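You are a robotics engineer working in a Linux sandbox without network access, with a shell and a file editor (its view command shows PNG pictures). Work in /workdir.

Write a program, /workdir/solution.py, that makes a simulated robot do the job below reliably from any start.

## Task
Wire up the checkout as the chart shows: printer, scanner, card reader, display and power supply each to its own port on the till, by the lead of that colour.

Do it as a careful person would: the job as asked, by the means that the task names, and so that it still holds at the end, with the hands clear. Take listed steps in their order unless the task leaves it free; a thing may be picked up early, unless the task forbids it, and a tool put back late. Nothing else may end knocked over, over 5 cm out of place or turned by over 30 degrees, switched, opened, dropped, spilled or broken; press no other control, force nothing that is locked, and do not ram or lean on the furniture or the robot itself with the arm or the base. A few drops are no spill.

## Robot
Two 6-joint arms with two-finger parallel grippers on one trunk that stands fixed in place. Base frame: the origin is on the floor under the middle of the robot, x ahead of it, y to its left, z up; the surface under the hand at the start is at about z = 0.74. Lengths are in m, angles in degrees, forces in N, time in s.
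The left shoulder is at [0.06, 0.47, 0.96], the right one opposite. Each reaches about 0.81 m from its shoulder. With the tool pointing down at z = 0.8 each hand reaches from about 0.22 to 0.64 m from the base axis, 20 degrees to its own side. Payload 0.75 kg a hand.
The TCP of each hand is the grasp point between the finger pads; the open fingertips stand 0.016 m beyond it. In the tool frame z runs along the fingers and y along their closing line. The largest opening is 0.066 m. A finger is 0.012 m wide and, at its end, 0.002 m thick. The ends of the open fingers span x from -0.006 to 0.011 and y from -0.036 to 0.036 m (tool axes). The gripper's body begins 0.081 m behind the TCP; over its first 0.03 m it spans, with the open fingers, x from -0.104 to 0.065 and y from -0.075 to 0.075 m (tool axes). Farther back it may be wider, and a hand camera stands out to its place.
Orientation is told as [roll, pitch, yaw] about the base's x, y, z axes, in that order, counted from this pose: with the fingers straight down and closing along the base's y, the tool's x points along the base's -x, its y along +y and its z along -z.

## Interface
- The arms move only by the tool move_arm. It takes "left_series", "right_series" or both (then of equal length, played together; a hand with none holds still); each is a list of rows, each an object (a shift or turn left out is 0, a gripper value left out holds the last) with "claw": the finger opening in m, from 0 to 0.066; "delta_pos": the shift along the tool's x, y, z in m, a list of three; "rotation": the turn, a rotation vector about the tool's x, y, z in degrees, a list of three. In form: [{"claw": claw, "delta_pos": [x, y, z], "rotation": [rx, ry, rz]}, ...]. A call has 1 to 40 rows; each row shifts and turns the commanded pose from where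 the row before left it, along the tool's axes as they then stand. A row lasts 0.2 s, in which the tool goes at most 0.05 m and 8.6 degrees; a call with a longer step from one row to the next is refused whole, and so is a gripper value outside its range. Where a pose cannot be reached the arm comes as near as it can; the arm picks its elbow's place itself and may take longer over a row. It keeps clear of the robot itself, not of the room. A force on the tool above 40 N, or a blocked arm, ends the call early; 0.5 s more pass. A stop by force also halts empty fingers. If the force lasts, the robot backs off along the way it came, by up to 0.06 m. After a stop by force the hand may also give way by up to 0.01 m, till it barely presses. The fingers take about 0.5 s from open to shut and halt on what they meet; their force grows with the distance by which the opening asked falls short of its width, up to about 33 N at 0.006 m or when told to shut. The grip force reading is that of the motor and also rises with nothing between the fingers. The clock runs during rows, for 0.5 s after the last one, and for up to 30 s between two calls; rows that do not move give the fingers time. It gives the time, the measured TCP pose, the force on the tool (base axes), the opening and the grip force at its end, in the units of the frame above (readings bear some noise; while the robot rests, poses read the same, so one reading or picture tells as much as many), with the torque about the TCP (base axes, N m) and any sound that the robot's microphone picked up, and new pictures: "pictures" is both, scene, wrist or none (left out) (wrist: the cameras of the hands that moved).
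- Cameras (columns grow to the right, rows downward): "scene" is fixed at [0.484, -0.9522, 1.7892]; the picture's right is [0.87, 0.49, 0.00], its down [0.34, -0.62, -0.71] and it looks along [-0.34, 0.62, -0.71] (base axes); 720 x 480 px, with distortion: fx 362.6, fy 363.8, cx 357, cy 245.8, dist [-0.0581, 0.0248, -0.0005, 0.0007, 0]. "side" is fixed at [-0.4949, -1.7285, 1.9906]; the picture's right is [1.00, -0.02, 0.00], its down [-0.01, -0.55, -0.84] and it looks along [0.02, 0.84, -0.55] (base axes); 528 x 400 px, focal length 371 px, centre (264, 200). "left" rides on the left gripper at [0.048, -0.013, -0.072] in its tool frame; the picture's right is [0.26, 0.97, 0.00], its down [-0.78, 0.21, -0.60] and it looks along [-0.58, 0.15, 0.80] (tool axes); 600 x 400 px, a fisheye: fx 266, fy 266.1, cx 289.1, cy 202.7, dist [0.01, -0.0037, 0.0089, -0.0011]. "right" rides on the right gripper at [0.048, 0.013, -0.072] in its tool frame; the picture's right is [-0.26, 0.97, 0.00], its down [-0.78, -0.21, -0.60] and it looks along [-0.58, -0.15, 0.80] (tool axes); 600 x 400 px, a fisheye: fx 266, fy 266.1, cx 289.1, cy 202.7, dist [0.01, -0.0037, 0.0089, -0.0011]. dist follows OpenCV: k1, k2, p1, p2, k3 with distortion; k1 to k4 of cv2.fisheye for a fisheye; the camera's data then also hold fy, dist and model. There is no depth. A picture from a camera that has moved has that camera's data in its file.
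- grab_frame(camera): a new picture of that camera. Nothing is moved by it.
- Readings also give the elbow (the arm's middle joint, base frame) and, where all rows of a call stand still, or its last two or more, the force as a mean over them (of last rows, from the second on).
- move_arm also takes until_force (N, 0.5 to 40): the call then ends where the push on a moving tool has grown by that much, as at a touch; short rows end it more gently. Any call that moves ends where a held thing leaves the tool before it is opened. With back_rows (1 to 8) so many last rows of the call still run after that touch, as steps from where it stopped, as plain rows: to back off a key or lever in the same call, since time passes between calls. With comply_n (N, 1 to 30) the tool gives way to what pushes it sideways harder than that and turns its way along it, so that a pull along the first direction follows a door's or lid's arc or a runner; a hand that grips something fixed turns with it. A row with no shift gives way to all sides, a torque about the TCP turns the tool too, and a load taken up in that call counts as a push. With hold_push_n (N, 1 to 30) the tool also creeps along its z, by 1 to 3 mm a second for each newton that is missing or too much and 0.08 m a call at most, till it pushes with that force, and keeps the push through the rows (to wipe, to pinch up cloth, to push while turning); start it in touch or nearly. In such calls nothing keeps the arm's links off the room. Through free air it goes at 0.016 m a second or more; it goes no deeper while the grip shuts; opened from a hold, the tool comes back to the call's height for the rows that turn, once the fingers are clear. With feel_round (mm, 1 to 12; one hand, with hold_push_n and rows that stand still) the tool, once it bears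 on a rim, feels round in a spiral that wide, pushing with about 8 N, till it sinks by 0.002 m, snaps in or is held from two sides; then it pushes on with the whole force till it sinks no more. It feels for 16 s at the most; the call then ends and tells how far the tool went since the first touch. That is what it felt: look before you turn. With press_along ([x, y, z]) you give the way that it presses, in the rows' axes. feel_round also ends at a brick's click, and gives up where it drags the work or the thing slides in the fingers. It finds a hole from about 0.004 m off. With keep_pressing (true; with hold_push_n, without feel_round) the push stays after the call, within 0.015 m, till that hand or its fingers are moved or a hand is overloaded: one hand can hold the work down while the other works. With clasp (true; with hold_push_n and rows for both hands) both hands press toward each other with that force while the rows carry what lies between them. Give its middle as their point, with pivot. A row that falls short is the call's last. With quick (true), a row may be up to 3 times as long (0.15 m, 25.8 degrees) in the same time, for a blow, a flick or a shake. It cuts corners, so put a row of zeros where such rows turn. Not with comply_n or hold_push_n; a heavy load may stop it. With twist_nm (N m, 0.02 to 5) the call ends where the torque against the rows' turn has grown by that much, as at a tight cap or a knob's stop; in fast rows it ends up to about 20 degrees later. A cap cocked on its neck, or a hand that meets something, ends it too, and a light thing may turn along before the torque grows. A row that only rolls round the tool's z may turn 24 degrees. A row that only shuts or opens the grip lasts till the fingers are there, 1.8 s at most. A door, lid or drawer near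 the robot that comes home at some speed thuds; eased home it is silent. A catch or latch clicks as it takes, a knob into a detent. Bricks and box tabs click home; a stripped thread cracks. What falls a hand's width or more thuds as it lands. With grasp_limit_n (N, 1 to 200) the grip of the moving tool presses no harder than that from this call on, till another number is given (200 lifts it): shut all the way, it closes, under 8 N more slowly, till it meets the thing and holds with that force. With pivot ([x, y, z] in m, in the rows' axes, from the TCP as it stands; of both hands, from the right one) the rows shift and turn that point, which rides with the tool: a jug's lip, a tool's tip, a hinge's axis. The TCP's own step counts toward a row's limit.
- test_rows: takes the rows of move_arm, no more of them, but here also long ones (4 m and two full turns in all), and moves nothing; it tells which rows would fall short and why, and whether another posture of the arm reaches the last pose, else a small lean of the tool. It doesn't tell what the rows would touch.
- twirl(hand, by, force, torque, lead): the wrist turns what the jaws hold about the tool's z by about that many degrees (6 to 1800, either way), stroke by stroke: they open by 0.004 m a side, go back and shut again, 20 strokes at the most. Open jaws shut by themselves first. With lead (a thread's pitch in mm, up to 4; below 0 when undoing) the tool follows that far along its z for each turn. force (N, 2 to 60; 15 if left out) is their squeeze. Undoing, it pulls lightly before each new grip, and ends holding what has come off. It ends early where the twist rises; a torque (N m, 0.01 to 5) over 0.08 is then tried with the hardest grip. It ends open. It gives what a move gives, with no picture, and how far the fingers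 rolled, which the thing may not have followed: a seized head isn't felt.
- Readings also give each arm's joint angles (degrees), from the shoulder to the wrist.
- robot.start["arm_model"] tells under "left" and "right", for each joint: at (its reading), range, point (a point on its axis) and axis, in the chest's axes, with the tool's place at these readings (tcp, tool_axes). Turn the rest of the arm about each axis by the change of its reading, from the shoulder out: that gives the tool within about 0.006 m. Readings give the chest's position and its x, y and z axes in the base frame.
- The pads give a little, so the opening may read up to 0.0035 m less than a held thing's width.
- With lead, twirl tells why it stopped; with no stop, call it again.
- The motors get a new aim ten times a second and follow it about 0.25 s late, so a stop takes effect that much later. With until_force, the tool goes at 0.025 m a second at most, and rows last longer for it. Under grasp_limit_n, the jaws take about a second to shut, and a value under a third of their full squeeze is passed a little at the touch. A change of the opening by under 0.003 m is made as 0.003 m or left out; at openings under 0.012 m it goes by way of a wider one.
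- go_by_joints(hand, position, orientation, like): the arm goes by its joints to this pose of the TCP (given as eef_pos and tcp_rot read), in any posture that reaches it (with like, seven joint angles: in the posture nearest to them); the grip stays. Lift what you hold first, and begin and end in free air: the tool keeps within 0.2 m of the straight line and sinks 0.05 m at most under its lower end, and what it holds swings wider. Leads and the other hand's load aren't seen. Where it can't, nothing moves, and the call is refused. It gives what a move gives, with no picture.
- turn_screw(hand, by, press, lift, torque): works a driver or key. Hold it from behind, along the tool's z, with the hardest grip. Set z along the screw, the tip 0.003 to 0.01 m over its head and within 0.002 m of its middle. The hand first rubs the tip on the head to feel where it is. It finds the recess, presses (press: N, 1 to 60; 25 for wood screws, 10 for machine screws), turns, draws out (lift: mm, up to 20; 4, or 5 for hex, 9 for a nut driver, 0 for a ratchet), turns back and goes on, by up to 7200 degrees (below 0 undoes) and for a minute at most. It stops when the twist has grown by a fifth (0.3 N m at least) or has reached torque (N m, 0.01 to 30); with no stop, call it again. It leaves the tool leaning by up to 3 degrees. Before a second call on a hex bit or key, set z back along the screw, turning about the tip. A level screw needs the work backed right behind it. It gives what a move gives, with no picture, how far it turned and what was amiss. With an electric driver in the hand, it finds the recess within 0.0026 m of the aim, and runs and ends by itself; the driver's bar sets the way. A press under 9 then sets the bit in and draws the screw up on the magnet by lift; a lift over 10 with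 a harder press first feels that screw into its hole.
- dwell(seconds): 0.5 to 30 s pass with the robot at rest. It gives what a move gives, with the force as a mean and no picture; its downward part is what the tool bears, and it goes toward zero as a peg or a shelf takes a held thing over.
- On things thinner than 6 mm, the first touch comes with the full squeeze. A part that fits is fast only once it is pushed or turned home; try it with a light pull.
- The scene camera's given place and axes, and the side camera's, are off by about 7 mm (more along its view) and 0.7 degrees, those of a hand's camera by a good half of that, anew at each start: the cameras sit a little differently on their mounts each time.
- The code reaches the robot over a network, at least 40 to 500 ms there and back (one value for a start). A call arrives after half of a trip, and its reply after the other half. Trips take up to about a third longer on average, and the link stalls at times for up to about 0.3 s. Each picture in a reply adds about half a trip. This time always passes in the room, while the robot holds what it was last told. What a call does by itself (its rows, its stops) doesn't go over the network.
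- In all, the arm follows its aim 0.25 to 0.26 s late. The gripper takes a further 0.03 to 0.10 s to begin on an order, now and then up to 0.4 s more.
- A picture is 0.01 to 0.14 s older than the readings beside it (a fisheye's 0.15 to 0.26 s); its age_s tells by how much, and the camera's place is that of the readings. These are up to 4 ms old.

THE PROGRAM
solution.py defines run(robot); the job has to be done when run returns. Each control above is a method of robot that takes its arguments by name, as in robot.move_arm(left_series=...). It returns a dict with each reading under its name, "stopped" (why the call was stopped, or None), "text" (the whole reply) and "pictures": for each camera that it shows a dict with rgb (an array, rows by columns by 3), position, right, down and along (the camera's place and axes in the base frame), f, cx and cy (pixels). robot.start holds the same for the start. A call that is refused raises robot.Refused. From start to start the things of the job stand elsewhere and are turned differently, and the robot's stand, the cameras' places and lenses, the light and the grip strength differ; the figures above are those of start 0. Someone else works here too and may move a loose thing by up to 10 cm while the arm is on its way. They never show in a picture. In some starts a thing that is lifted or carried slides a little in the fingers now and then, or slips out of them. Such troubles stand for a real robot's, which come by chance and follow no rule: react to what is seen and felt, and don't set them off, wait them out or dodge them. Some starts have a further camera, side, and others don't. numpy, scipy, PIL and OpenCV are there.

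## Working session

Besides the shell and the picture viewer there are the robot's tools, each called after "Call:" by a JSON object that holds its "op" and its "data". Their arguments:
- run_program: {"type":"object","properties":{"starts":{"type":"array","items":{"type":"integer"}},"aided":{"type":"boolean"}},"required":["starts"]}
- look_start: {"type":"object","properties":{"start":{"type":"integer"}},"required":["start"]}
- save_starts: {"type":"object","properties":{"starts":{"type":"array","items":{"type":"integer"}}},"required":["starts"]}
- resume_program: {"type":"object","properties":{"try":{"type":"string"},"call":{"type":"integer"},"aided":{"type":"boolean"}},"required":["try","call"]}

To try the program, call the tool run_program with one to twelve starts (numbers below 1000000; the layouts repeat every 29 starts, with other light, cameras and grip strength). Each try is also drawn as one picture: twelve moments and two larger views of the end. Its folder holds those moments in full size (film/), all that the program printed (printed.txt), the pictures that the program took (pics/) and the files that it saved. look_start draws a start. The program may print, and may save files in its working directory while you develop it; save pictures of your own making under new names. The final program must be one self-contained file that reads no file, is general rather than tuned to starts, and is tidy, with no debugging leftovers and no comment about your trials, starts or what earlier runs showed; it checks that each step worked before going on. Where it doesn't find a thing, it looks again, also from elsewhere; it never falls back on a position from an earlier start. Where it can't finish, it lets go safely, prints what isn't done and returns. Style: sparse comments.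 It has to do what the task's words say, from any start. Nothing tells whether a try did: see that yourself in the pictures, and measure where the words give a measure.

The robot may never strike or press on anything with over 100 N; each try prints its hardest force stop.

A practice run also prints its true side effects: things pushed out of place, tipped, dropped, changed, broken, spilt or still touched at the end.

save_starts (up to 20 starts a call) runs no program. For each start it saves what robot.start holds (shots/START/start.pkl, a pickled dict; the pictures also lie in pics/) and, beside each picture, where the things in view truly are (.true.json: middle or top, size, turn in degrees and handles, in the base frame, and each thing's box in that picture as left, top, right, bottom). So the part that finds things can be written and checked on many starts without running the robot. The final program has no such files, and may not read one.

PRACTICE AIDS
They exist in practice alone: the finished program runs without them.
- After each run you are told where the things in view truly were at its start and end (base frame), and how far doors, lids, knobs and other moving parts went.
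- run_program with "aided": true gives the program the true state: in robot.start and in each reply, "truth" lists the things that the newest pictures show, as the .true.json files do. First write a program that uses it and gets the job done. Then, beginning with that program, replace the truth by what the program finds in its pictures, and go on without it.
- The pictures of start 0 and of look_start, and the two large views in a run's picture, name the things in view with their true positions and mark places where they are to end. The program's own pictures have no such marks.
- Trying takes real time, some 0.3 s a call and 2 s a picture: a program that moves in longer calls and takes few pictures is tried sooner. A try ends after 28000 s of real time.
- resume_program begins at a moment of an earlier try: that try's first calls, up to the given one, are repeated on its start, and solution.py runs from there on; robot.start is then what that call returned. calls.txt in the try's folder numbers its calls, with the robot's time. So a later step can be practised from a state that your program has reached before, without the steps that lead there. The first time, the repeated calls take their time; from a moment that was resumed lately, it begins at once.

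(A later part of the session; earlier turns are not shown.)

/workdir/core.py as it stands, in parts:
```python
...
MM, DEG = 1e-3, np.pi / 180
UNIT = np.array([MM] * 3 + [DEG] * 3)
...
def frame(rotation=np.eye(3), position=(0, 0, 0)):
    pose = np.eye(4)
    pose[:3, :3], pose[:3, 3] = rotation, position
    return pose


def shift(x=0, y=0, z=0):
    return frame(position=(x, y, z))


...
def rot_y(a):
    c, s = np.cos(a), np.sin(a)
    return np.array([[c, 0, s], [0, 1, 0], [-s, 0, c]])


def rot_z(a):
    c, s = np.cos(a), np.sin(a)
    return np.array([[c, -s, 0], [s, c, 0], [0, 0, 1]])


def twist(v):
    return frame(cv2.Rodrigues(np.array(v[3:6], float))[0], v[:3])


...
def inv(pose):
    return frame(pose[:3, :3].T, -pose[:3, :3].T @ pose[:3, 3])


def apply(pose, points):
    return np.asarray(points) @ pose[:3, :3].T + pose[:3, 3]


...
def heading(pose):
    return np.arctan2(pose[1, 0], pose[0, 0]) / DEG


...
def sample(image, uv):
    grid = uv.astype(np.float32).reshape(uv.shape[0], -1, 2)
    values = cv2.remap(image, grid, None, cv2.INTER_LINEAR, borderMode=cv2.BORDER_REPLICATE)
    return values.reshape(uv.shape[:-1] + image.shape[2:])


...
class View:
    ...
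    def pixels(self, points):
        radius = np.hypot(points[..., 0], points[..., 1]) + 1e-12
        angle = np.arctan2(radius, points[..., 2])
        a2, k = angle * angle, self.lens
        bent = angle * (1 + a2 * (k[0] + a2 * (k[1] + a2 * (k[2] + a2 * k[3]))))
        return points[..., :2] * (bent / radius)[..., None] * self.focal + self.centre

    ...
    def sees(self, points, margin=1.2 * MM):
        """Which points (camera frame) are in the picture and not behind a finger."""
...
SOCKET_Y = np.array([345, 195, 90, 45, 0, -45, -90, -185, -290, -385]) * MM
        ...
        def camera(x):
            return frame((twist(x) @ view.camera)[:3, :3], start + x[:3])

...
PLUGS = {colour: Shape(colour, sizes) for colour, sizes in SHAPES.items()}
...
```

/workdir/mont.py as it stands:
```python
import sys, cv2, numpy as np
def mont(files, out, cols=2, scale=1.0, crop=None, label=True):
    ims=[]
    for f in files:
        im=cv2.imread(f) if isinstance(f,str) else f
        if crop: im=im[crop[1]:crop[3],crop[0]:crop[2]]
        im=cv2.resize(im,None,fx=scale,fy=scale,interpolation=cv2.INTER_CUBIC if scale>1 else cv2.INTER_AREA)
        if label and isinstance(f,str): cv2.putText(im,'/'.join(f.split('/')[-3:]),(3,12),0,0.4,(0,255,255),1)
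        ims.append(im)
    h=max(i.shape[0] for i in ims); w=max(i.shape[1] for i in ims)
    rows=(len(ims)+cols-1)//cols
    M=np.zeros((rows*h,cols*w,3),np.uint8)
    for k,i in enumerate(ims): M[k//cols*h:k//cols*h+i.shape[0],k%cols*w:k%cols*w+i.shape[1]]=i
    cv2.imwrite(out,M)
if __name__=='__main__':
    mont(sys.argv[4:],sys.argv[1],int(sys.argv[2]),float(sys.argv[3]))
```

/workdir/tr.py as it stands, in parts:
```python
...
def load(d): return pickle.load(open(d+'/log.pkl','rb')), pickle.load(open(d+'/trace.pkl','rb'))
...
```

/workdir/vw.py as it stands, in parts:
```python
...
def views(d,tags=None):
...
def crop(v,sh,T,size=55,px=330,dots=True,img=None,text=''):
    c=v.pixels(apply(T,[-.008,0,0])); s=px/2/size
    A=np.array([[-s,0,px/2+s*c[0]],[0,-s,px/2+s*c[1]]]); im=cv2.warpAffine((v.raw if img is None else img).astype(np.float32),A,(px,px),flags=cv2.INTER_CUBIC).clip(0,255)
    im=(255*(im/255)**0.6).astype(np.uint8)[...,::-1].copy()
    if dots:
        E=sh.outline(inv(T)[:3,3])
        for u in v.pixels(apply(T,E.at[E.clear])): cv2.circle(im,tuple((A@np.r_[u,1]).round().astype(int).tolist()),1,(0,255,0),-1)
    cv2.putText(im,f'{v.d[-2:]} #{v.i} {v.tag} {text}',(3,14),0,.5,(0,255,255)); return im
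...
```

```bash
cd /workdir && cat > an13.py <<'E'
from tr import *
import glob
rows=[]
for d in sorted(glob.glob(sys.argv[1])):
    L,T=load(d); cur=None; H=None
    for t in T:
        if t[0]=='view' and t[1]=='hand': 
            if cur is None: H=t
        if t[0]=='trial': cur=dict(d=d[-2:],k=t[1],arm=t[2][0],v=t[3],y=t[4],z=t[5],p=[],a=None,tr='',H=H,txt='')
        if cur is None:
            if t[0]=='trouble': print(d[-2:],t[1],t[2][:90])
            continue
        if t[0]=='step' and t[1]=='a': cur['a']=t[4]; cur['i']=t[2]
        if t[0]=='step' and t[1]=='p': cur['p'].append(t)
        if t[0]=='text': cur['txt']=t[1]
        if t[0]=='trouble': cur['tr']=t[2][30:70]
        if t[0]=='result': cur['ok']=t[1]; rows.append(cur); cur=None
for v in sorted({r['v'] for r in rows}):
    R=[r for r in rows if r['v']==v]; print('==',v,sum(r['ok'] for r in R),len(R))
    for r in sorted(R,key=lambda r:(r['k'],r['d'])):
        H=r['H'][7]; 
        print(f"{r['d']} #{r['i']} k{r['k']}{r['arm']} ({r['y']},{r['z']}) H{r['H'][8]}/{r['H'][9]} p{np.arcsin(H[2,0])/DEG:.0f} a{r['a'][1]:.1f},{r['a'][2]:.1f} {'OK' if r['ok'] else '--'}",' '.join(f"{t[4][0]:.0f}" for t in r['p']),(f"[{r['p'][-1][4][1]:.1f},{r['p'][-1][4][2]:.1f}] F{r['p'][-1][5][0]:.0f}|{np.linalg.norm(r['p'][-1][3]):.0f}" if r['p'] else ''),r['tr'])
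E
python an13.py 'runs/013*'
```

```text
29 3 the red plug sticks in its socket
29 3 stopped in row 5 (left hand): the arm was blocked; the commanded pose is now the measured 
29 9 the black plug sticks in its socket
29 5 not in
29 7 the fingers do not hold the blue plug by its sides
30 9 the fingers do not hold the black plug by its sides
30 9 the fingers do not hold the black plug by its sides
30 5 the yellow plug does not show between the fingers
30 5 the yellow plug does not show between the fingers
30 7 the blue plug sticks in its socket
30 7 stopped in row 5 (right hand): the arm was blocked (hand on something outside); the comman
31 3 not in
31 9 the black plug sticks in its socket
31 9 stopped in row 5 (right hand): the arm was blocked (hand on something outside); the comman
31 7 not in
32 3 the red plug sticks in its socket
32 3 stopped in row 5 (left hand): the arm was blocked (hand on something outside); the command
32 5 not in
32 7 the blue plug sticks in its socket
32 7 stopped in row 5 (right hand): the arm was blocked (hand on something outside); the comman
33 9 the black plug does not show between the fingers
33 9 the black plug does not show between the fingers
33 7 the blue plug sticks in its socket
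34 7 the blue plug sticks in its socket
34 7 stopped in row 5 (right hand): the arm was blocked (hand on something outside); the comman
35 3 not in
35 9 the fingers do not hold the black plug by its sides
35 9 no loose black plug is in reach
35 5 not in
35 7 the blue plug sticks in its socket
35 7 stopped in row 5 (right hand): the arm was blocked (hand on something outside); the comman
41 3 the red plug sticks in its socket
41 3 stopped in row 5 (left hand): the arm was blocked (hand on something outside); the command
41 9 not in
41 5 the yellow plug sticks in its socket
41 5 stopped in row 5 (left hand): the force on the tool passed its limit at 40 N (the readings
41 7 the blue plug sticks in its socket
41 7 stopped in row 5 (right hand): the arm was blocked (hand on something outside); the comman
== A 9 17
29 #98 k3l (1.5,0) H33/34 p27 a0.7,0.2 OK 1 2 2 3 3 3 3 5 6 10 [-1.2,1.3] F22|19 
30 #189 k3l (0,0) H30/33 p26 a1.1,0.6 OK 2 2 2 3 4 4 5 8 10 [0.4,-0.7] F20|23 
31 #98 k3l (0,-1.3) H31/32 p25 a-0.7,-2.8 OK 1 2 2 2 2 3 4 5 7 10 [1.1,-0.4] F22|18 
33 #114 k3l (0,0) H20/26 p31 a-0.6,0.5 -- -0 -0 -0 0 1 [0.2,-0.7] F8|9 
34 #128 k3l (-1.5,0) H29/31 p29 a-1.2,0.4 OK -0 -0 0 2 3 4 6 8 [0.5,0.3] F17|16 
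35 #129 k3l (0,0) H33/33 p25 a-1.0,0.2 OK -0 -0 -0 -0 3 3 4 8 [0.5,1.0] F17|15 
29 #356 k5l (0,-1.3) H26/33 p32 a-1.1,-2.3 -- -2 -2 -2 -2 -2 [-3.4,-3.5] F8|9 
31 #390 k5l (0,0) H22/32 p35 a-0.6,1.0 -- -1 -1 -1 -1 1 [0.4,1.0] F8|10 
32 #392 k5l (0,0) H37/41 p26 a-0.1,-0.1 -- -1 -1 -0 -0 -0 [-1.3,-0.3] F8|12 
33 #271 k5l (0,0) H24/30 p28 a0.6,0.2 -- -1 -1 -1 -1 -1 [-0.8,0.1] F8|13 
35 #305 k5r (0,0) H32/37 p24 a0.6,0.1 -- 0 0 1 1 2 [1.4,0.2] F8|14 
29 #522 k7r (0,0) H35/37 p17 a0.4,-0.4 OK 3 3 3 3 3 6 8 8 10 13 [-0.5,-1.3] F23|24 
31 #228 k9r (0,0) H26/27 p21 a0.5,-0.2 OK 2 2 3 3 3 4 5 6 6 10 [1.1,0.8] F23|21 
32 #174 k9r (0,1.3) H23/25 p24 a-0.3,1.0 OK 2 2 3 3 4 5 5 6 7 8 9 11 [-1.0,1.8] F29|31 
32 #247 k9r (0,0) H21/24 p27 a0.6,-0.4 OK 3 4 4 4 5 6 7 7 10 [-0.8,0.0] F20|19 
41 #200 k9r (-1.5,0) H23/38 p7 a-0.8,1.0 -- 1 1 1 1 1 [-0.0,-1.4] F8|10 
41 #255 k9r (-1.5,0) H15/39 p11 a-2.2,-0.7 -- 3 3 3 4 4 4 4 4 4 4 5 7 9 [-1.0,1.8] F32|35 
== B 3 20
29 #135 k3l (0,0) H29/32 p29 a0.2,-0.1 -- 0 1 1 3 3 5 5 6 6 6 6 8 14 [-1.7,6.2] F28|24 
30 #113 k3l (-1.5,0) H15/26 p43 a-1.5,0.2 -- 5 5 5 5 5 5 5 5 5 5 5 5 5 [-3.6,-0.1] F28|29 
31 #133 k3l (1.5,0) H31/33 p25 a2.3,0.4 -- 2 2 2 2 2 2 2 2 5 7 7 7 8 [0.7,3.5] F28|34 
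33 #139 k3l (0,0) H12/26 p46 a-1.0,0.3 -- 1 1 1 1 2 [-0.5,0.7] F8|8 
34 #94 k3l (0,0) H27/34 p23 a0.2,-1.9 OK 1 2 1 2 2 3 5 7 8 [0.6,2.4] F18|14 
35 #105 k3l (0,0) H26/31 p29 a-0.7,0.4 -- -0 -0 -0 0 1 [0.6,-0.9] F8|7 
29 #331 k5l (0,0) H26/34 p29 a0.2,-0.3 -- -1 -0 0 1 1 [-0.2,1.7] F8|9 
31 #365 k5l (0,1.3) H30/37 p30 a-1.2,2.6 -- -0 -0 0 0 1 [0.2,2.3] F8|9 
32 #368 k5l (0,1.3) H36/41 p25 a-0.7,1.3 -- -0 -0 1 1 1 [0.0,1.1] F8|11 
34 #294 k5r (0,-1.3) H40/41 p20 a-0.8,-0.9 -- 1 0 1 1 3 4 5 6 6 6 6 [1.1,1.6] F23|33 
35 #329 k5r (0,1.3) H33/38 p24 a0.8,1.8 -- 0 0 1 1 1 [1.0,0.4] F8|6 
29 #485 k7r (-1.5,0) H37/38 p12 a-1.7,-0.3 -- 2 2 2 2 3 4 5 6 6 6 7 7 8 [0.5,2.6] F29|27 
30 #341 k7r (0,-1.3) H30/34 p28 a-2.1,-2.1 OK 2 2 3 3 3 4 7 8 9 12 [0.6,0.9] F23|17 
31 #493 k7r (0,-1.3) H17/44 p11 a0.9,-1.6 -- -2 -1 1 2 [-0.2,5.7] F6|13 
31 #516 k7r (-1.5,0) H20/41 p18 a-1.6,0.1 -- -2 -2 -0 2 [-1.0,5.6] F6|10 
33 #323 k7r (0,0) H29/31 p25 a-1.0,-0.5 OK 3 3 4 5 6 6 7 7 8 9 10 11 [1.3,0.9] F27|25 
41 #418 k7r (0,0) H34/35 p21 a0.1,0.5 -- 0 0 0 0 0 [3.1,-0.4] F8|9 
32 #212 k9r (0,1.3) H23/25 p25 a-0.2,1.1 -- 3 3 4 4 5 5 6 6 7 8 8 9 [-0.7,3.5] F29|35 
41 #176 k9r (1.5,0) H22/36 p10 a0.6,0.1 -- 1 1 1 1 1 [0.7,-0.2] F8|9 
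41 #224 k9r (0,1.3) H24/39 p6 a-0.2,1.7 -- 2 2 2 2 2 2 2 2 2 3 4 [-1.5,1.5] F26|34 
== C 10 20
29 #172 k3l (0,0) H47/47 p24 a0.7,0.3 -- 1 2 3 3 5 5 7 8 8 8 8 8 8 [-1.5,0.1] F27|28 
30 #77 k3l (1.5,0) H15/24 p36 a0.3,-0.1 -- 2 3 3 4 4 4 4 4 5 6 6 7 [-0.2,-0.5] F26|27 the force on the tool passed its limit a
31 #77 k3l (1.5,0) H30/32 p24 a1.8,-2.2 -- 1 [6.6,-2.7] F2|4 
33 #75 k3l (0,1.3) H31/31 p25 a-0.0,0.5 -- 2 3 4 5 5 5 6 6 6 6 7 7 7 [0.0,3.6] F28|36 
34 #159 k3l (0,0) H17/29 p35 a-1.4,-0.3 OK 0 -0 1 3 5 5 8 [0.3,2.4] F14|11 
35 #77 k3l (0,1.3) H30/32 p24 a-0.6,0.7 -- 2 3 4 5 6 6 [0.4,5.0] F11|14 
41 #97 k3l (1.5,0) H35/36 p22 a2.7,0.6 OK 1 3 3 3 4 5 7 7 7 12 [0.5,2.0] F21|17 
29 #311 k5l (-1.5,0) H25/34 p30 a-2.0,-1.3 -- -2 -2 [1.1,-6.6] F3|4 
31 #331 k5l (-1.5,0) H29/42 p26 a-1.8,-0.3 OK -1 0 2 2 3 4 7 8 [0.0,3.0] F16|22 
31 #415 k5l (-1.5,0) H22/33 p32 a-3.2,-0.1 OK -1 0 1 2 2 3 3 3 5 6 7 [-0.1,0.2] F22|24 
32 #307 k5l (0,1.3) H38/46 p13 a-0.2,0.9 -- 0 2 3 3 4 4 4 5 6 6 7 9 [-0.4,8.3] F25|32 
33 #245 k5l (0,0) H27/38 p25 a2.7,-10.0 -- -1 -1 -1 -0 -0 [0.3,1.7] F8|12 
34 #355 k5r (0,1.3) H38/39 p26 a0.1,2.1 OK 1 1 1 3 4 5 6 7 8 [1.2,2.9] F19|22 
35 #375 k5r (0,0) H34/41 p21 a0.1,-0.4 -- -0 -0 1 1 2 [0.7,-0.3] F8|5 
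29 #426 k7r (-1.5,0) H35/41 p16 a-1.1,-0.6 OK 2 3 3 4 6 7 8 9 9 9 10 14 [0.7,1.1] F26|29 
30 #304 k7r (0,1.3) H29/33 p26 a-0.3,1.8 OK 2 2 2 2 6 6 6 8 8 10 13 [0.6,1.0] F25|21 
33 #362 k7r (1.5,0) H27/31 p27 a1.7,0.8 OK 3 3 3 5 5 7 8 10 12 [1.0,1.1] F20|18 
41 #443 k7r (1.5,0) H33/35 p21 a1.2,0.3 OK 2 3 4 6 7 8 9 9 9 13 [0.3,1.0] F23|16 
32 #141 k9r (0,1.3) H24/27 p22 a0.2,1.2 OK 3 4 4 4 5 6 8 10 [-0.5,2.1] F17|19 
41 #288 k9r (0,0) H12/38 p12 a-0.1,-0.1 -- 6 7 8 8 8 9 9 9 9 9 9 [-0.0,1.9] F26|37 
== D 7 22
29 #207 k3l (0,0) H48/49 p26 a-0.1,0.4 -- 1 1 [-2.2,0.0] F14|21 
30 #167 k3l (0,-1.3) H15/25 p43 a-1.4,-1.4 -- 1 1 [-12.0,-5.1] F14|17 
31 #171 k3l (0,-1.3) H28/29 p33 a-0.2,-1.8 -- -1 -1 [-15.0,-8.4] F14|20 
32 #75 k3l (0,1.3) H23/31 p27 a-0.1,0.9 OK -0 6 9 [-0.8,-1.4] F21|32 
34 #77 k3l (0,-1.3) H17/27 p32 a-0.2,-0.8 -- -1 -1 [-14.7,-2.7] F14|21 
35 #161 k3l (0,0) H33/35 p23 a-0.7,0.0 -- -0 1 [-1.4,-5.1] F14|12 
41 #132 k3l (1.5,0) H36/38 p24 a0.7,0.5 OK 3 6 10 [-0.1,0.0] F21|24 
29 #379 k5l (0,0) H24/33 p31 a0.8,-0.4 -- -2 -2 [-20.6,-8.7] F14|19 
32 #343 k5l (0,-1.3) H34/40 p25 a-0.2,-1.3 -- -0 -0 [-1.7,-1.8] F14|18 
33 #211 k5l (0,0) H22/27 p31 a1.6,0.0 -- -1 -1 [-1.1,0.2] F14|15 
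33 #228 k5l (0,0) H21/29 p28 a0.5,-3.4 -- -2 -1 [-1.6,-2.1] F14|32 
34 #330 k5r (0,0) H39/39 p21 a0.1,-0.2 -- 1 1 [1.8,0.4] F14|21 
35 #279 k5r (0,1.3) H34/39 p22 a0.7,0.9 -- -0 0 [2.0,0.1] F14|21 
41 #336 k5l (0,-1.3) H19/36 p34 a1.8,-11.7 -- -2 -2 [-22.2,-3.8] F14|21 
30 #375 k7r (-1.5,0) H30/32 p30 a-1.4,0.7 -- 5 7 7 8 [1.4,-0.5] F28|34 
31 #474 k7r (0,1.3) H15/43 p12 a0.9,1.3 -- 6 6 [2.8,2.6] F14|14 : the force on the tool passed its limit
32 #455 k7r (0,-1.3) H36/37 p17 a0.1,-0.7 OK 4 7 7 14 [-0.6,-2.8] F28|40 
34 #394 k7r (0,1.3) H26/36 p20 a-0.0,2.0 OK 6 8 13 [1.5,-2.4] F21|22 
35 #438 k7r (0,-1.3) H35/35 p24 a-0.8,-1.7 OK 2 6 12 [1.1,-2.5] F21|22 
41 #478 k7r (-1.5,0) H34/36 p21 a-1.1,0.5 -- 4 7 7 9 [1.3,-1.5] F28|35 
29 #250 k9r (0,0) H25/31 p19 a-0.2,0.5 OK 5 10 [-0.3,-0.6] F14|16 
31 #286 k9r (0,1.3) H26/27 p19 a-0.4,1.6 OK 5 7 7 14 [1.0,-0.9] F28|31 
== E 7 22
29 #76 k3l (0,0) H31/34 p20 a1.3,-0.5 -- 8 [-1.2,-9.7] F27|9 
30 #146 k3l (-1.5,0) H29/33 p29 a-1.2,1.0 -- -0 [-7.0,-0.4] F27|18 
31 #188 k3l (0,0) H27/28 p32 a0.6,-0.1 -- 4 [0.1,-4.4] F27|11 
33 #164 k3l (0,-1.3) H16/27 p37 a-0.9,-0.8 OK   it sank and bears again, or is held from
35 #183 k3l (0,0) H37/37 p12 a-0.1,-0.3 --   it sank and bears again, or is held from
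41 #76 k3l (0,0) H18/29 p30 a0.6,-0.3 OK   it sank and bears again, or is held from
29 #291 k5l (0,1.3) H24/33 p31 a-0.0,0.5 --   the force on the tool passed its limit a
32 #287 k5l (1.5,0) H33/39 p25 a-0.0,0.0 -- 3 [-1.0,-5.3] F27|11 
33 #295 k5l (0,0) H24/30 p28 a0.5,-1.0 OK   the force on the tool passed its limit a
34 #273 k5r (0,0) H27/28 p13 a-0.1,0.1 OK    it sank and bears again, or is held fro
35 #354 k5r (1.5,0) H34/37 p23 a1.9,0.0 -- -0 [8.8,-3.7] F27|10 
41 #353 k5l (1.5,0) H28/36 p38 a0.1,1.8 --   it sank and bears again, or is held from
41 #376 k5l (0,-1.3) H28/32 p39 a-0.3,-1.7 -- 6 [-0.7,7.6] F27|31 
29 #463 k7r (0,0) H32/37 p17 a0.6,0.3 OK    it sank and bears again, or is held fro
30 #283 k7r (0,0) H27/32 p28 a-0.4,-0.4 --    it sank and bears again, or is held fro
31 #457 k7r (1.5,0) H43/43 p4 a2.2,0.5 --    it sank and bears again, or is held fro
31 #538 k7r (0,0) H21/43 p12 a1.0,0.9 -- 8 [-2.6,8.2] F27|29 
32 #433 k7r (1.5,0) H28/37 p18 a2.0,-3.2 -- 1 [6.8,-1.8] F27|15 
35 #416 k7r (1.5,0) H33/33 p25 a2.0,0.2 -- 0 [4.7,-2.4] F27|16 
31 #264 k9r (-1.5,0) H26/26 p22 a-2.0,-0.7 OK    it sank and bears again, or is held fro
32 #119 k9r (0,-1.3) H23/26 p25 a-0.5,-1.5 OK    it sank and bears again, or is held fro
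34 #197 k9r (0,-1.3) H26/28 p15 a-0.0,-1.7 --    the force on the tool passed its limit 
```

```bash
cd /workdir && cat > an13b.py <<'E'
from tr import *
import glob
Y0={29:.04,30:.04,31:.04,32:.09,33:.04,34:-.01,35:-.01,41:-.01}
for d in sorted(glob.glob('runs/013*')):
    L,T=load(d); cur=None; row=[t for t in T if t[0]=='cal'][0][1]; st=int(d[-2:]); print(d,row[:3,3]*1000,round(heading(row),2))
    for t in T:
        if t[0]=='trial': cur=t; line=f'  k{t[1]}{t[2][0]} {t[3]} ({t[4]},{t[5]})'
        if cur and t[0]=='view' and t[1] in('hand','end'):
            c=t[6]; sh=PLUGS[c]; tr=[x for x in L[t[3]][2].get('truth',[]) if x['name']==c+' plug']
            if not tr: continue
            x=max(tr,key=lambda x:x['centre'][2])
            P_=frame(rot_z((x['yaw']+90)*DEG)@rot_y((90-x['tilt'])*DEG),x['centre'])
            mount=[q for q in T if q[0]=='cal'][0][2][t[2]=='right'][2]
            est=row@t[4]@inv(mount)@t[7]@shift(sh.nose-x['size'][2]/2)
            line+=f" | {t[1]} true {np.array(x['centre'])*1000-[0,(Y0[st]+SOCKET_Y[cur[1]])*1000,780]} tilt{x['tilt']} yaw{x['yaw']+90:.0f} est-true {(est[:3,3]-x['centre'])*1000} up{np.arcsin(est[2,0])/DEG:.1f} yaw{heading(est):.1f}"
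        if t[0]=='result':
            if cur[1]==int(sys.argv[1]): print(line,t[1])
            cur=None
E
python an13b.py 5
```

```text
runs/013_start29 [497.6  35.9 738.2] -0.62
  k5l E (0,1.3) | hand true [463.   1.   0.] tilt91 yaw0 est-true [-0.1 -4.4 -0.3] up-0.9 yaw-0.4 | end true [475.  -1.   0.] tilt89 yaw1 est-true [ 0.8 -3.9 -0.1] up-4.2 yaw-0.7 False
  k5l C (-1.5,0) | hand true [463.  -1.  -2.] tilt91 yaw0 est-true [-0.  -3.5 -1.1] up-0.4 yaw-0.6 | end true [470.   1.  -9.] tilt92 yaw0 est-true [ 1.  -3.6 -0.2] up-0.3 yaw-0.5 False
  k5l B (0,0) | hand true [463.  -0.   0.] tilt91 yaw0 est-true [ 0.8 -3.6 -0.6] up-0.2 yaw-0.1 | end true [473.  -0.   0.] tilt89 yaw0 est-true [ 1.1 -3.5 -0.2] up0.2 yaw-0.5 False
  k5l A (0,-1.3) | hand true [463.  -0.  -3.] tilt91 yaw0 est-true [-0.2 -4.1 -0.1] up-1.2 yaw-0.5 | end true [470.  -1.  -5.] tilt92 yaw0 est-true [ 0.7 -3.8 -0.5] up-0.3 yaw-0.5 False
  k5l D (0,0) | hand true [463.  -0.  -1.] tilt90 yaw0 est-true [-0.4 -3.5 -0.8] up-2.1 yaw-0.4 | end true [470. -19. -10.] tilt91 yaw-2 est-true [ 0.7 -4.9 -0.1] up-1.1 yaw-2.8 False
runs/013_start30 [493.9  38.4 736.9] -0.19
runs/013_start31 [492.7  44.9 737.6] 0.67
  k5l C (-1.5,0) | hand true [463.  -2.  -2.] tilt92 yaw0 est-true [-3.3  4.8 -1.6] up0.7 yaw0.7 | end true [478.  -0.   2.] tilt85 yaw0 est-true [-1.3  4.3 -1.6] up-0.1 yaw0.5 True
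  k5l B (0,1.3) | hand true [462.  -1.   0.] tilt90 yaw0 est-true [-4.4  4.2 -0.3] up-2.3 yaw1.0 | end true [473.  -0.   0.] tilt89 yaw0 est-true [-3.8  4.7 -0.5] up0.5 yaw0.4 False
  k5l A (0,0) | hand true [463.  -0.  -2.] tilt92 yaw0 est-true [-4.   4.5 -1. ] up-0.7 yaw0.8 | end true [473.  -0.  -1.] tilt93 yaw0 est-true [-3.5  4.5 -0.7] up0.1 yaw1.2 False
  k5l C (-1.5,0) | hand true [462.  -2.  -1.] tilt89 yaw1 est-true [-3.9  4.5 -0.7] up-3.2 yaw1.6 | end true [479.  -1.  -1.] tilt94 yaw1 est-true [-3.2  5.2 -1.5] up-0.0 yaw0.9 True
runs/013_start32 [491.9  86.1 737.3] -0.71
  k5l E (1.5,0) | hand true [461.   0.  -1.] tilt90 yaw0 est-true [-5.  -3.5 -1.5] up-0.9 yaw-1.0 | end true [473.  -1.  -5.] tilt102 yaw1 est-true [-3.1 -3.4 -2.2] up-1.6 yaw-1.0 False
  k5l C (0,1.3) | hand true [462.  -1.   1.] tilt91 yaw0 est-true [-4.1 -2.8 -2.7] up0.4 yaw-0.7 | end true [475.  -1.   8.] tilt68 yaw1 est-true [ 0.4 -2.8 -2.4] up-0.1 yaw-0.4 False
  k5l D (0,-1.3) | hand true [461.  -1.  -2.] tilt90 yaw0 est-true [-4.2 -3.7 -1.4] up-1.5 yaw-0.9 | end true [471.  -1.  -1.] tilt89 yaw-2 est-true [-4.2 -3.4 -2.6] up-2.1 yaw-3.0 False
  k5l B (0,1.3) | hand true [461.   0.   0.] tilt90 yaw0 est-true [-4.3 -2.6 -1.4] up-0.6 yaw-0.8 | end true [473.   0.   0.] tilt90 yaw0 est-true [-5.  -3.6 -1.5] up-0.3 yaw-0.8 False
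  k5l A (0,0) | hand true [463.   0.  -1.] tilt91 yaw0 est-true [-4.4 -3.2 -1.4] up-0.1 yaw-1.3 | end true [471.  -1.  -1.] tilt93 yaw1 est-true [-4.6 -3.8 -1.8] up0.1 yaw-0.6 False
runs/013_start33 [494.5  44.  738.4] 0.33
  k5l D (0,0) | hand true [461.  -0.  -2.] tilt90 yaw0 est-true [-2.6  4.1 -0.2] up-1.3 yaw0.1 | end true [472.  -0.   0.] tilt91 yaw-2 est-true [-2.3  3.8 -0.9] up-1.5 yaw-1.7 False
  k5l D (0,0) | hand true [461.   1.  -1.] tilt88 yaw1 est-true [-1.8  3.5  0.1] up-3.6 yaw1.2 | end true [471.  -1.  -2.] tilt91 yaw-1 est-true [-1.9  3.9 -0.8] up-2.4 yaw-1.2 False
  k5l C (0,0) | hand true [464.  -0.  -2.] tilt89 yaw1 est-true [-2.1  3.8  0.2] up-3.0 yaw1.5 | end true [473.  -0.   0.] tilt90 yaw-1 est-true [-2.7  3.9  0.1] up-0.2 yaw0.3 False
  k5l A (0,0) | hand true [462.  -0.  -1.] tilt91 yaw0 est-true [-2.   3.6  0.1] up-1.2 yaw0.8 | end true [472.  -1.  -2.] tilt93 yaw0 est-true [-2.   4.1  0. ] up0.7 yaw0.2 False
  k5l E (0,0) | hand true [462.  -1.  -1.] tilt91 yaw0 est-true [-2.   3.5 -0.1] up-1.6 yaw0.6 | end true [479.  -0.   0.] tilt90 yaw0 est-true [-1.1  3.2 -0.3] up-3.9 yaw0.1 True
runs/013_start34 [494.1  -7.3 736.4] 0.22
  k5r E (0,0) | hand true [461.  -2.  -1.] tilt90 yaw0 est-true [-1.   2.7 -3.4] up0.3 yaw0.0 | end true [479.   0.   1.] tilt86 yaw0 est-true [ 3.7  3.4 -2.7] up-6.4 yaw-0.3 True
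  k5r B (0,-1.3) | hand true [461.   0.  -2.] tilt90 yaw0 est-true [-1.   2.5 -3.8] up0.2 yaw0.3 | end true [476.   0.   2.] tilt84 yaw0 est-true [-0.5  3.  -3.8] up-0.1 yaw-0.5 False
  k5r D (0,0) | hand true [462.   0.  -1.] tilt90 yaw0 est-true [-1.   2.6 -2.9] up-0.3 yaw0.2 | end true [471.   0.   2.] tilt86 yaw3 est-true [ 0.1  3.3 -4.4] up-2.0 yaw2.4 False
  k5r C (0,1.3) | hand true [461.  -1.   0.] tilt90 yaw0 est-true [-2.2  3.5 -2.5] up-1.3 yaw0.2 | end true [479.   0.   1.] tilt86 yaw0 est-true [-1.   3.5 -1.9] up0.1 yaw-0.4 True
runs/013_start35 [493.5  -5.  737.5] 0.5
  k5r D (0,1.3) | hand true [462.   0.   0.] tilt91 yaw0 est-true [-1.5  4.9 -1. ] up0.0 yaw0.9 | end true [471.   0.   0.] tilt89 yaw2 est-true [-1.3  5.9 -1.5] up-2.3 yaw2.7 False
  k5r A (0,0) | hand true [462.  -1.  -1.] tilt91 yaw0 est-true [-2.1  5.4 -1.7] up-0.2 yaw1.1 | end true [473.   0.   0.] tilt91 yaw0 est-true [-2.1  5.9 -2.3] up-0.1 yaw0.4 False
  k5r B (0,1.3) | hand true [462.  -1.   0.] tilt90 yaw0 est-true [-1.9  5.3 -1.5] up-0.1 yaw0.6 | end true [473.   0.   0.] tilt91 yaw0 est-true [-2.2  5.4 -2.1] up0.2 yaw0.4 False
  k5r E (1.5,0) | hand true [459.   1.  -2.] tilt89 yaw0 est-true [-1.4  5.3 -1.4] up-1.6 yaw0.6 | end true [471.   6.  -3.] tilt93 yaw2 est-true [-1.7  5.8 -2.4] up-1.4 yaw3.4 False
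  k5r C (0,0) | hand true [463.   0.  -2.] tilt91 yaw0 est-true [-2.4  5.3 -1.3] up-0.1 yaw0.4 | end true [473.   0.  -1.] tilt92 yaw0 est-true [-1.9  5.  -1.7] up0.2 yaw0.5 False
runs/013_start41 [444.4  -8.4 738.9] 0.14
  k5l D (0,-1.3) | hand true [413.   0.  -3.] tilt89 yaw1 est-true [-2.6  1.2  0. ] up-1.8 yaw-0.7 | end true [420. -21.  -4.] tilt90 yaw0 est-true [-1.8  1.3 -0.4] up-1.3 yaw-2.6 False
  k5l E (1.5,0) | hand true [413.   0.  -1.] tilt90 yaw0 est-true [-2.9  1.2  0.6] up-1.7 yaw-0.1 | end true [425.   0.   3.] tilt83 yaw-2 est-true [-2.2  1.5  0.7] up-3.8 yaw-3.1 False
  k5l E (0,-1.3) | hand true [411.  -1.  -2.] tilt90 yaw0 est-true [-1.8  2.1  0.3] up-0.7 yaw0.7 | end true [424.   0.   8.] tilt71 yaw-1 est-true [ 2.   1.8 -0.1] up-2.8 yaw-2.6 False
```

```bash
cd /workdir
cat > an13c.py <<'E'
from vw import *
import glob
np.set_printoptions(precision=1,suppress=True,linewidth=250)
def true_row(row): return shift(round((row[0,3]-.495)/.05)*.05+.495,round((row[1,3]-.04)/.05)*.05+.04,.74)
def true_plug(v,c):
    tr=[x for x in v.truth if x['name']==c+' plug']
    if not tr: return None
    x=max(tr,key=lambda x:x['centre'][2])
    return inv(true_row(v.arm.row))@frame(rot_z((x['yaw']+90)*DEG)@rot_y((x['tilt']-90)*DEG*SG),x['centre'])@shift(x['size'][2]/2-PLUGS[c].nose)
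SG=-1
if __name__=='__main__':
  R={}
  for d in sorted(glob.glob('runs/013*')):
    L,T=load(d); al={}
    last=None
    for t in T:
        if t[0]=='view': last=t[3]
        if t[0]=='align': al[last]=t
    for v in views(d,['hand']):
        c,H,m,n=v.more[:4]; tp=true_plug(v,c)
        if tp is None or v.i not in al or m<.5*n or al[v.i][2]<.65*al[v.i][3]: continue
        est=v.camera@inv(v.arm.mount)@H@twist(al[v.i][1]*UNIT); sh=PLUGS[c]
        e=np.r_[(apply(est,[sh.nose,0,0])-apply(tp,[sh.nose,0,0]))*1000,(apply(est,[-.016,0,0])-apply(tp,[-.016,0,0]))[2]*1000,(np.arcsin(est[2,0])-np.arcsin(tp[2,0]))/DEG,np.arcsin(est[2,0])/DEG,np.arcsin(tp[2,0])/DEG,heading(est)-heading(tp)]
        R.setdefault((c,v.arm.name),[]).append(e)
  for k,e in sorted(R.items()):
    e=np.array(e); print(k,len(e),'med',np.median(e,0),'sd',e.std(0), 'corr',np.corrcoef(e[:,5],e[:,6])[0,1].round(2))
E
python an13c.py
```

```text
('black', 'right') 6 med [ 0.8 -0.3 -0.2 -0.4  0.1 -0.2  0.  -0.6] sd [0.5 0.4 0.4 0.3 0.8 1.1 0.9 0.5] corr 0.71
('blue', 'right') 19 med [-0.1 -0.2 -0.6 -0.9  0.3  0.1  0.  -0.1] sd [0.6 0.5 0.9 0.6 1.6 1.8 0.6 0.5] corr 0.5
('red', 'left') 32 med [ 0.   0.4  0.2  0.6 -0.8  0.3  0.   0.1] sd [1.2 0.5 1.1 0.8 3.5 2.5 4.4 0.5] corr 0.62
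('yellow', 'left') 22 med [-1.9  0.1  0.7  1.3 -1.6 -1.3  0.  -0. ] sd [0.6 0.5 0.4 0.4 0.7 1.1 1.  0.5] corr 0.79
('yellow', 'right') 9 med [-0.4  0.3  0.4  0.8 -0.7 -0.2  0.   0.1] sd [0.4 0.5 0.4 0.6 0.6 0.6 0.6 0.2] corr 0.54
```

```bash
cd /workdir && cat > hv2.py <<'E'
from an13c import *
ims=[]
for spec in sys.argv[2:]:
  d,ids=spec.split(':'); ids=[int(i) for i in ids.split(',')]; d='runs/'+d
  vs=list(views(d,['hand']))
  for i in ids:
        v=min(vs,key=lambda v:abs(v.i-i))
        c,H,m,n=v.more[:4]; sh=PLUGS[c]; T=inv(v.arm.mount)@H
        ims.append(crop(v,sh,T,60,int(sys.argv[1]),text=f'{m}/{n} {v.arm.name}'))
mont(ims,'v/a.png',4)
E
python hv2.py 450 013_start29:329,354 013_start32:366,355 013_start35:303 013_start34:292 013_start31:96 013_start33:112
```

```text
(no output)
```

View /workdir/v/a.png

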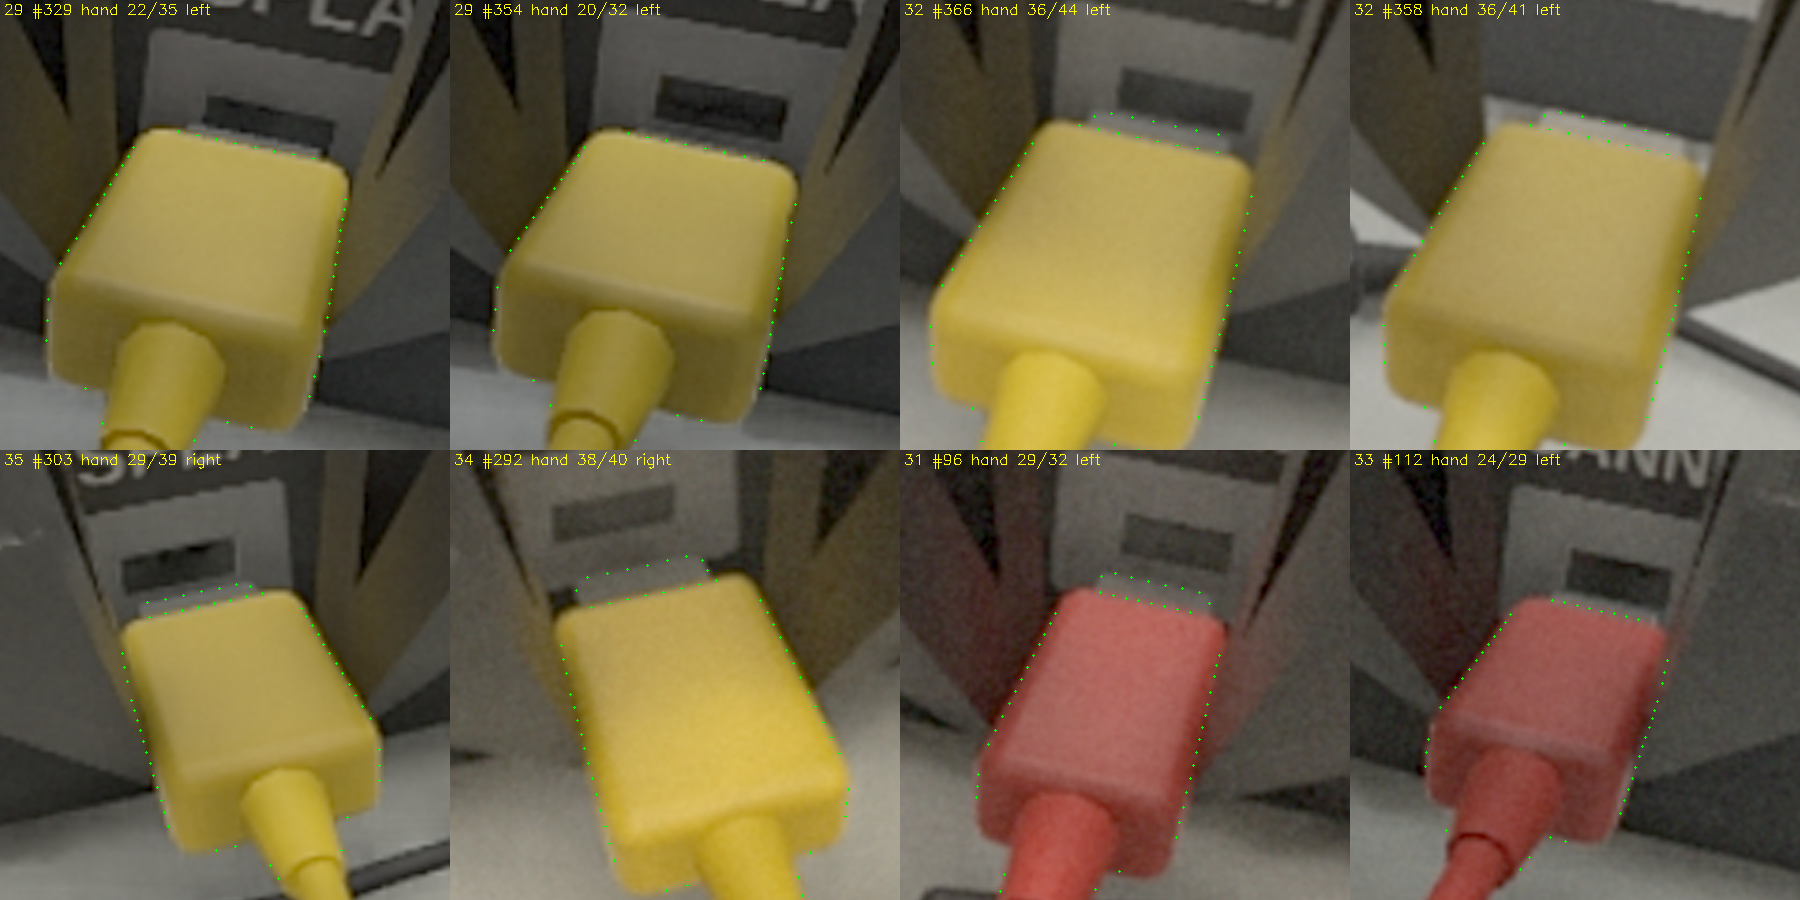

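```bash
cd /workdir && cat > mos.py <<'E'
from vw import *
import glob
def mosaic(vs,res=1.5):
    y,x=np.meshgrid(np.arange(560,-560,-res)*MM,np.arange(40,-310,-res)*MM); P=np.stack([x,y,0*x+.003],-1)
    acc=np.zeros(P.shape); W=np.zeros(x.shape)
    for v in vs:
        c=apply(inv(v.camera),P); s=v.sees(c[::3,::3],3*MM); s=cv2.resize(s.astype(np.uint8),x.shape[::-1],interpolation=cv2.INTER_NEAREST)
        w=s*np.linalg.norm(c,axis=-1)**-8; im=sample(v.raw.astype(np.float32),v.pixels(c)); im*=170/np.median(im[(s>0)&(x<-.02)&(x>-.25)&(np.abs(y-v.camera[1,3])<.2)],0)
        acc+=w[...,None]*im; W+=w
    return (acc/(W[...,None]+1e-9)).clip(0,255).astype(np.uint8)[...,::-1].copy()
if __name__=='__main__':
    ims=[]
    for d in sys.argv[1:]:
        vs=list(views(d,['down']))
        for part in (vs[:7],vs[-7:]):
            im=mosaic(part); cv2.putText(im,d[-2:],(5,20),0,.7,(0,0,255),2); ims.append(im)
    mont(ims,'v/a.png',2)
E
python mos.py runs/013_start{29,30,31,32,33,34}
```

```text
(no output)
```

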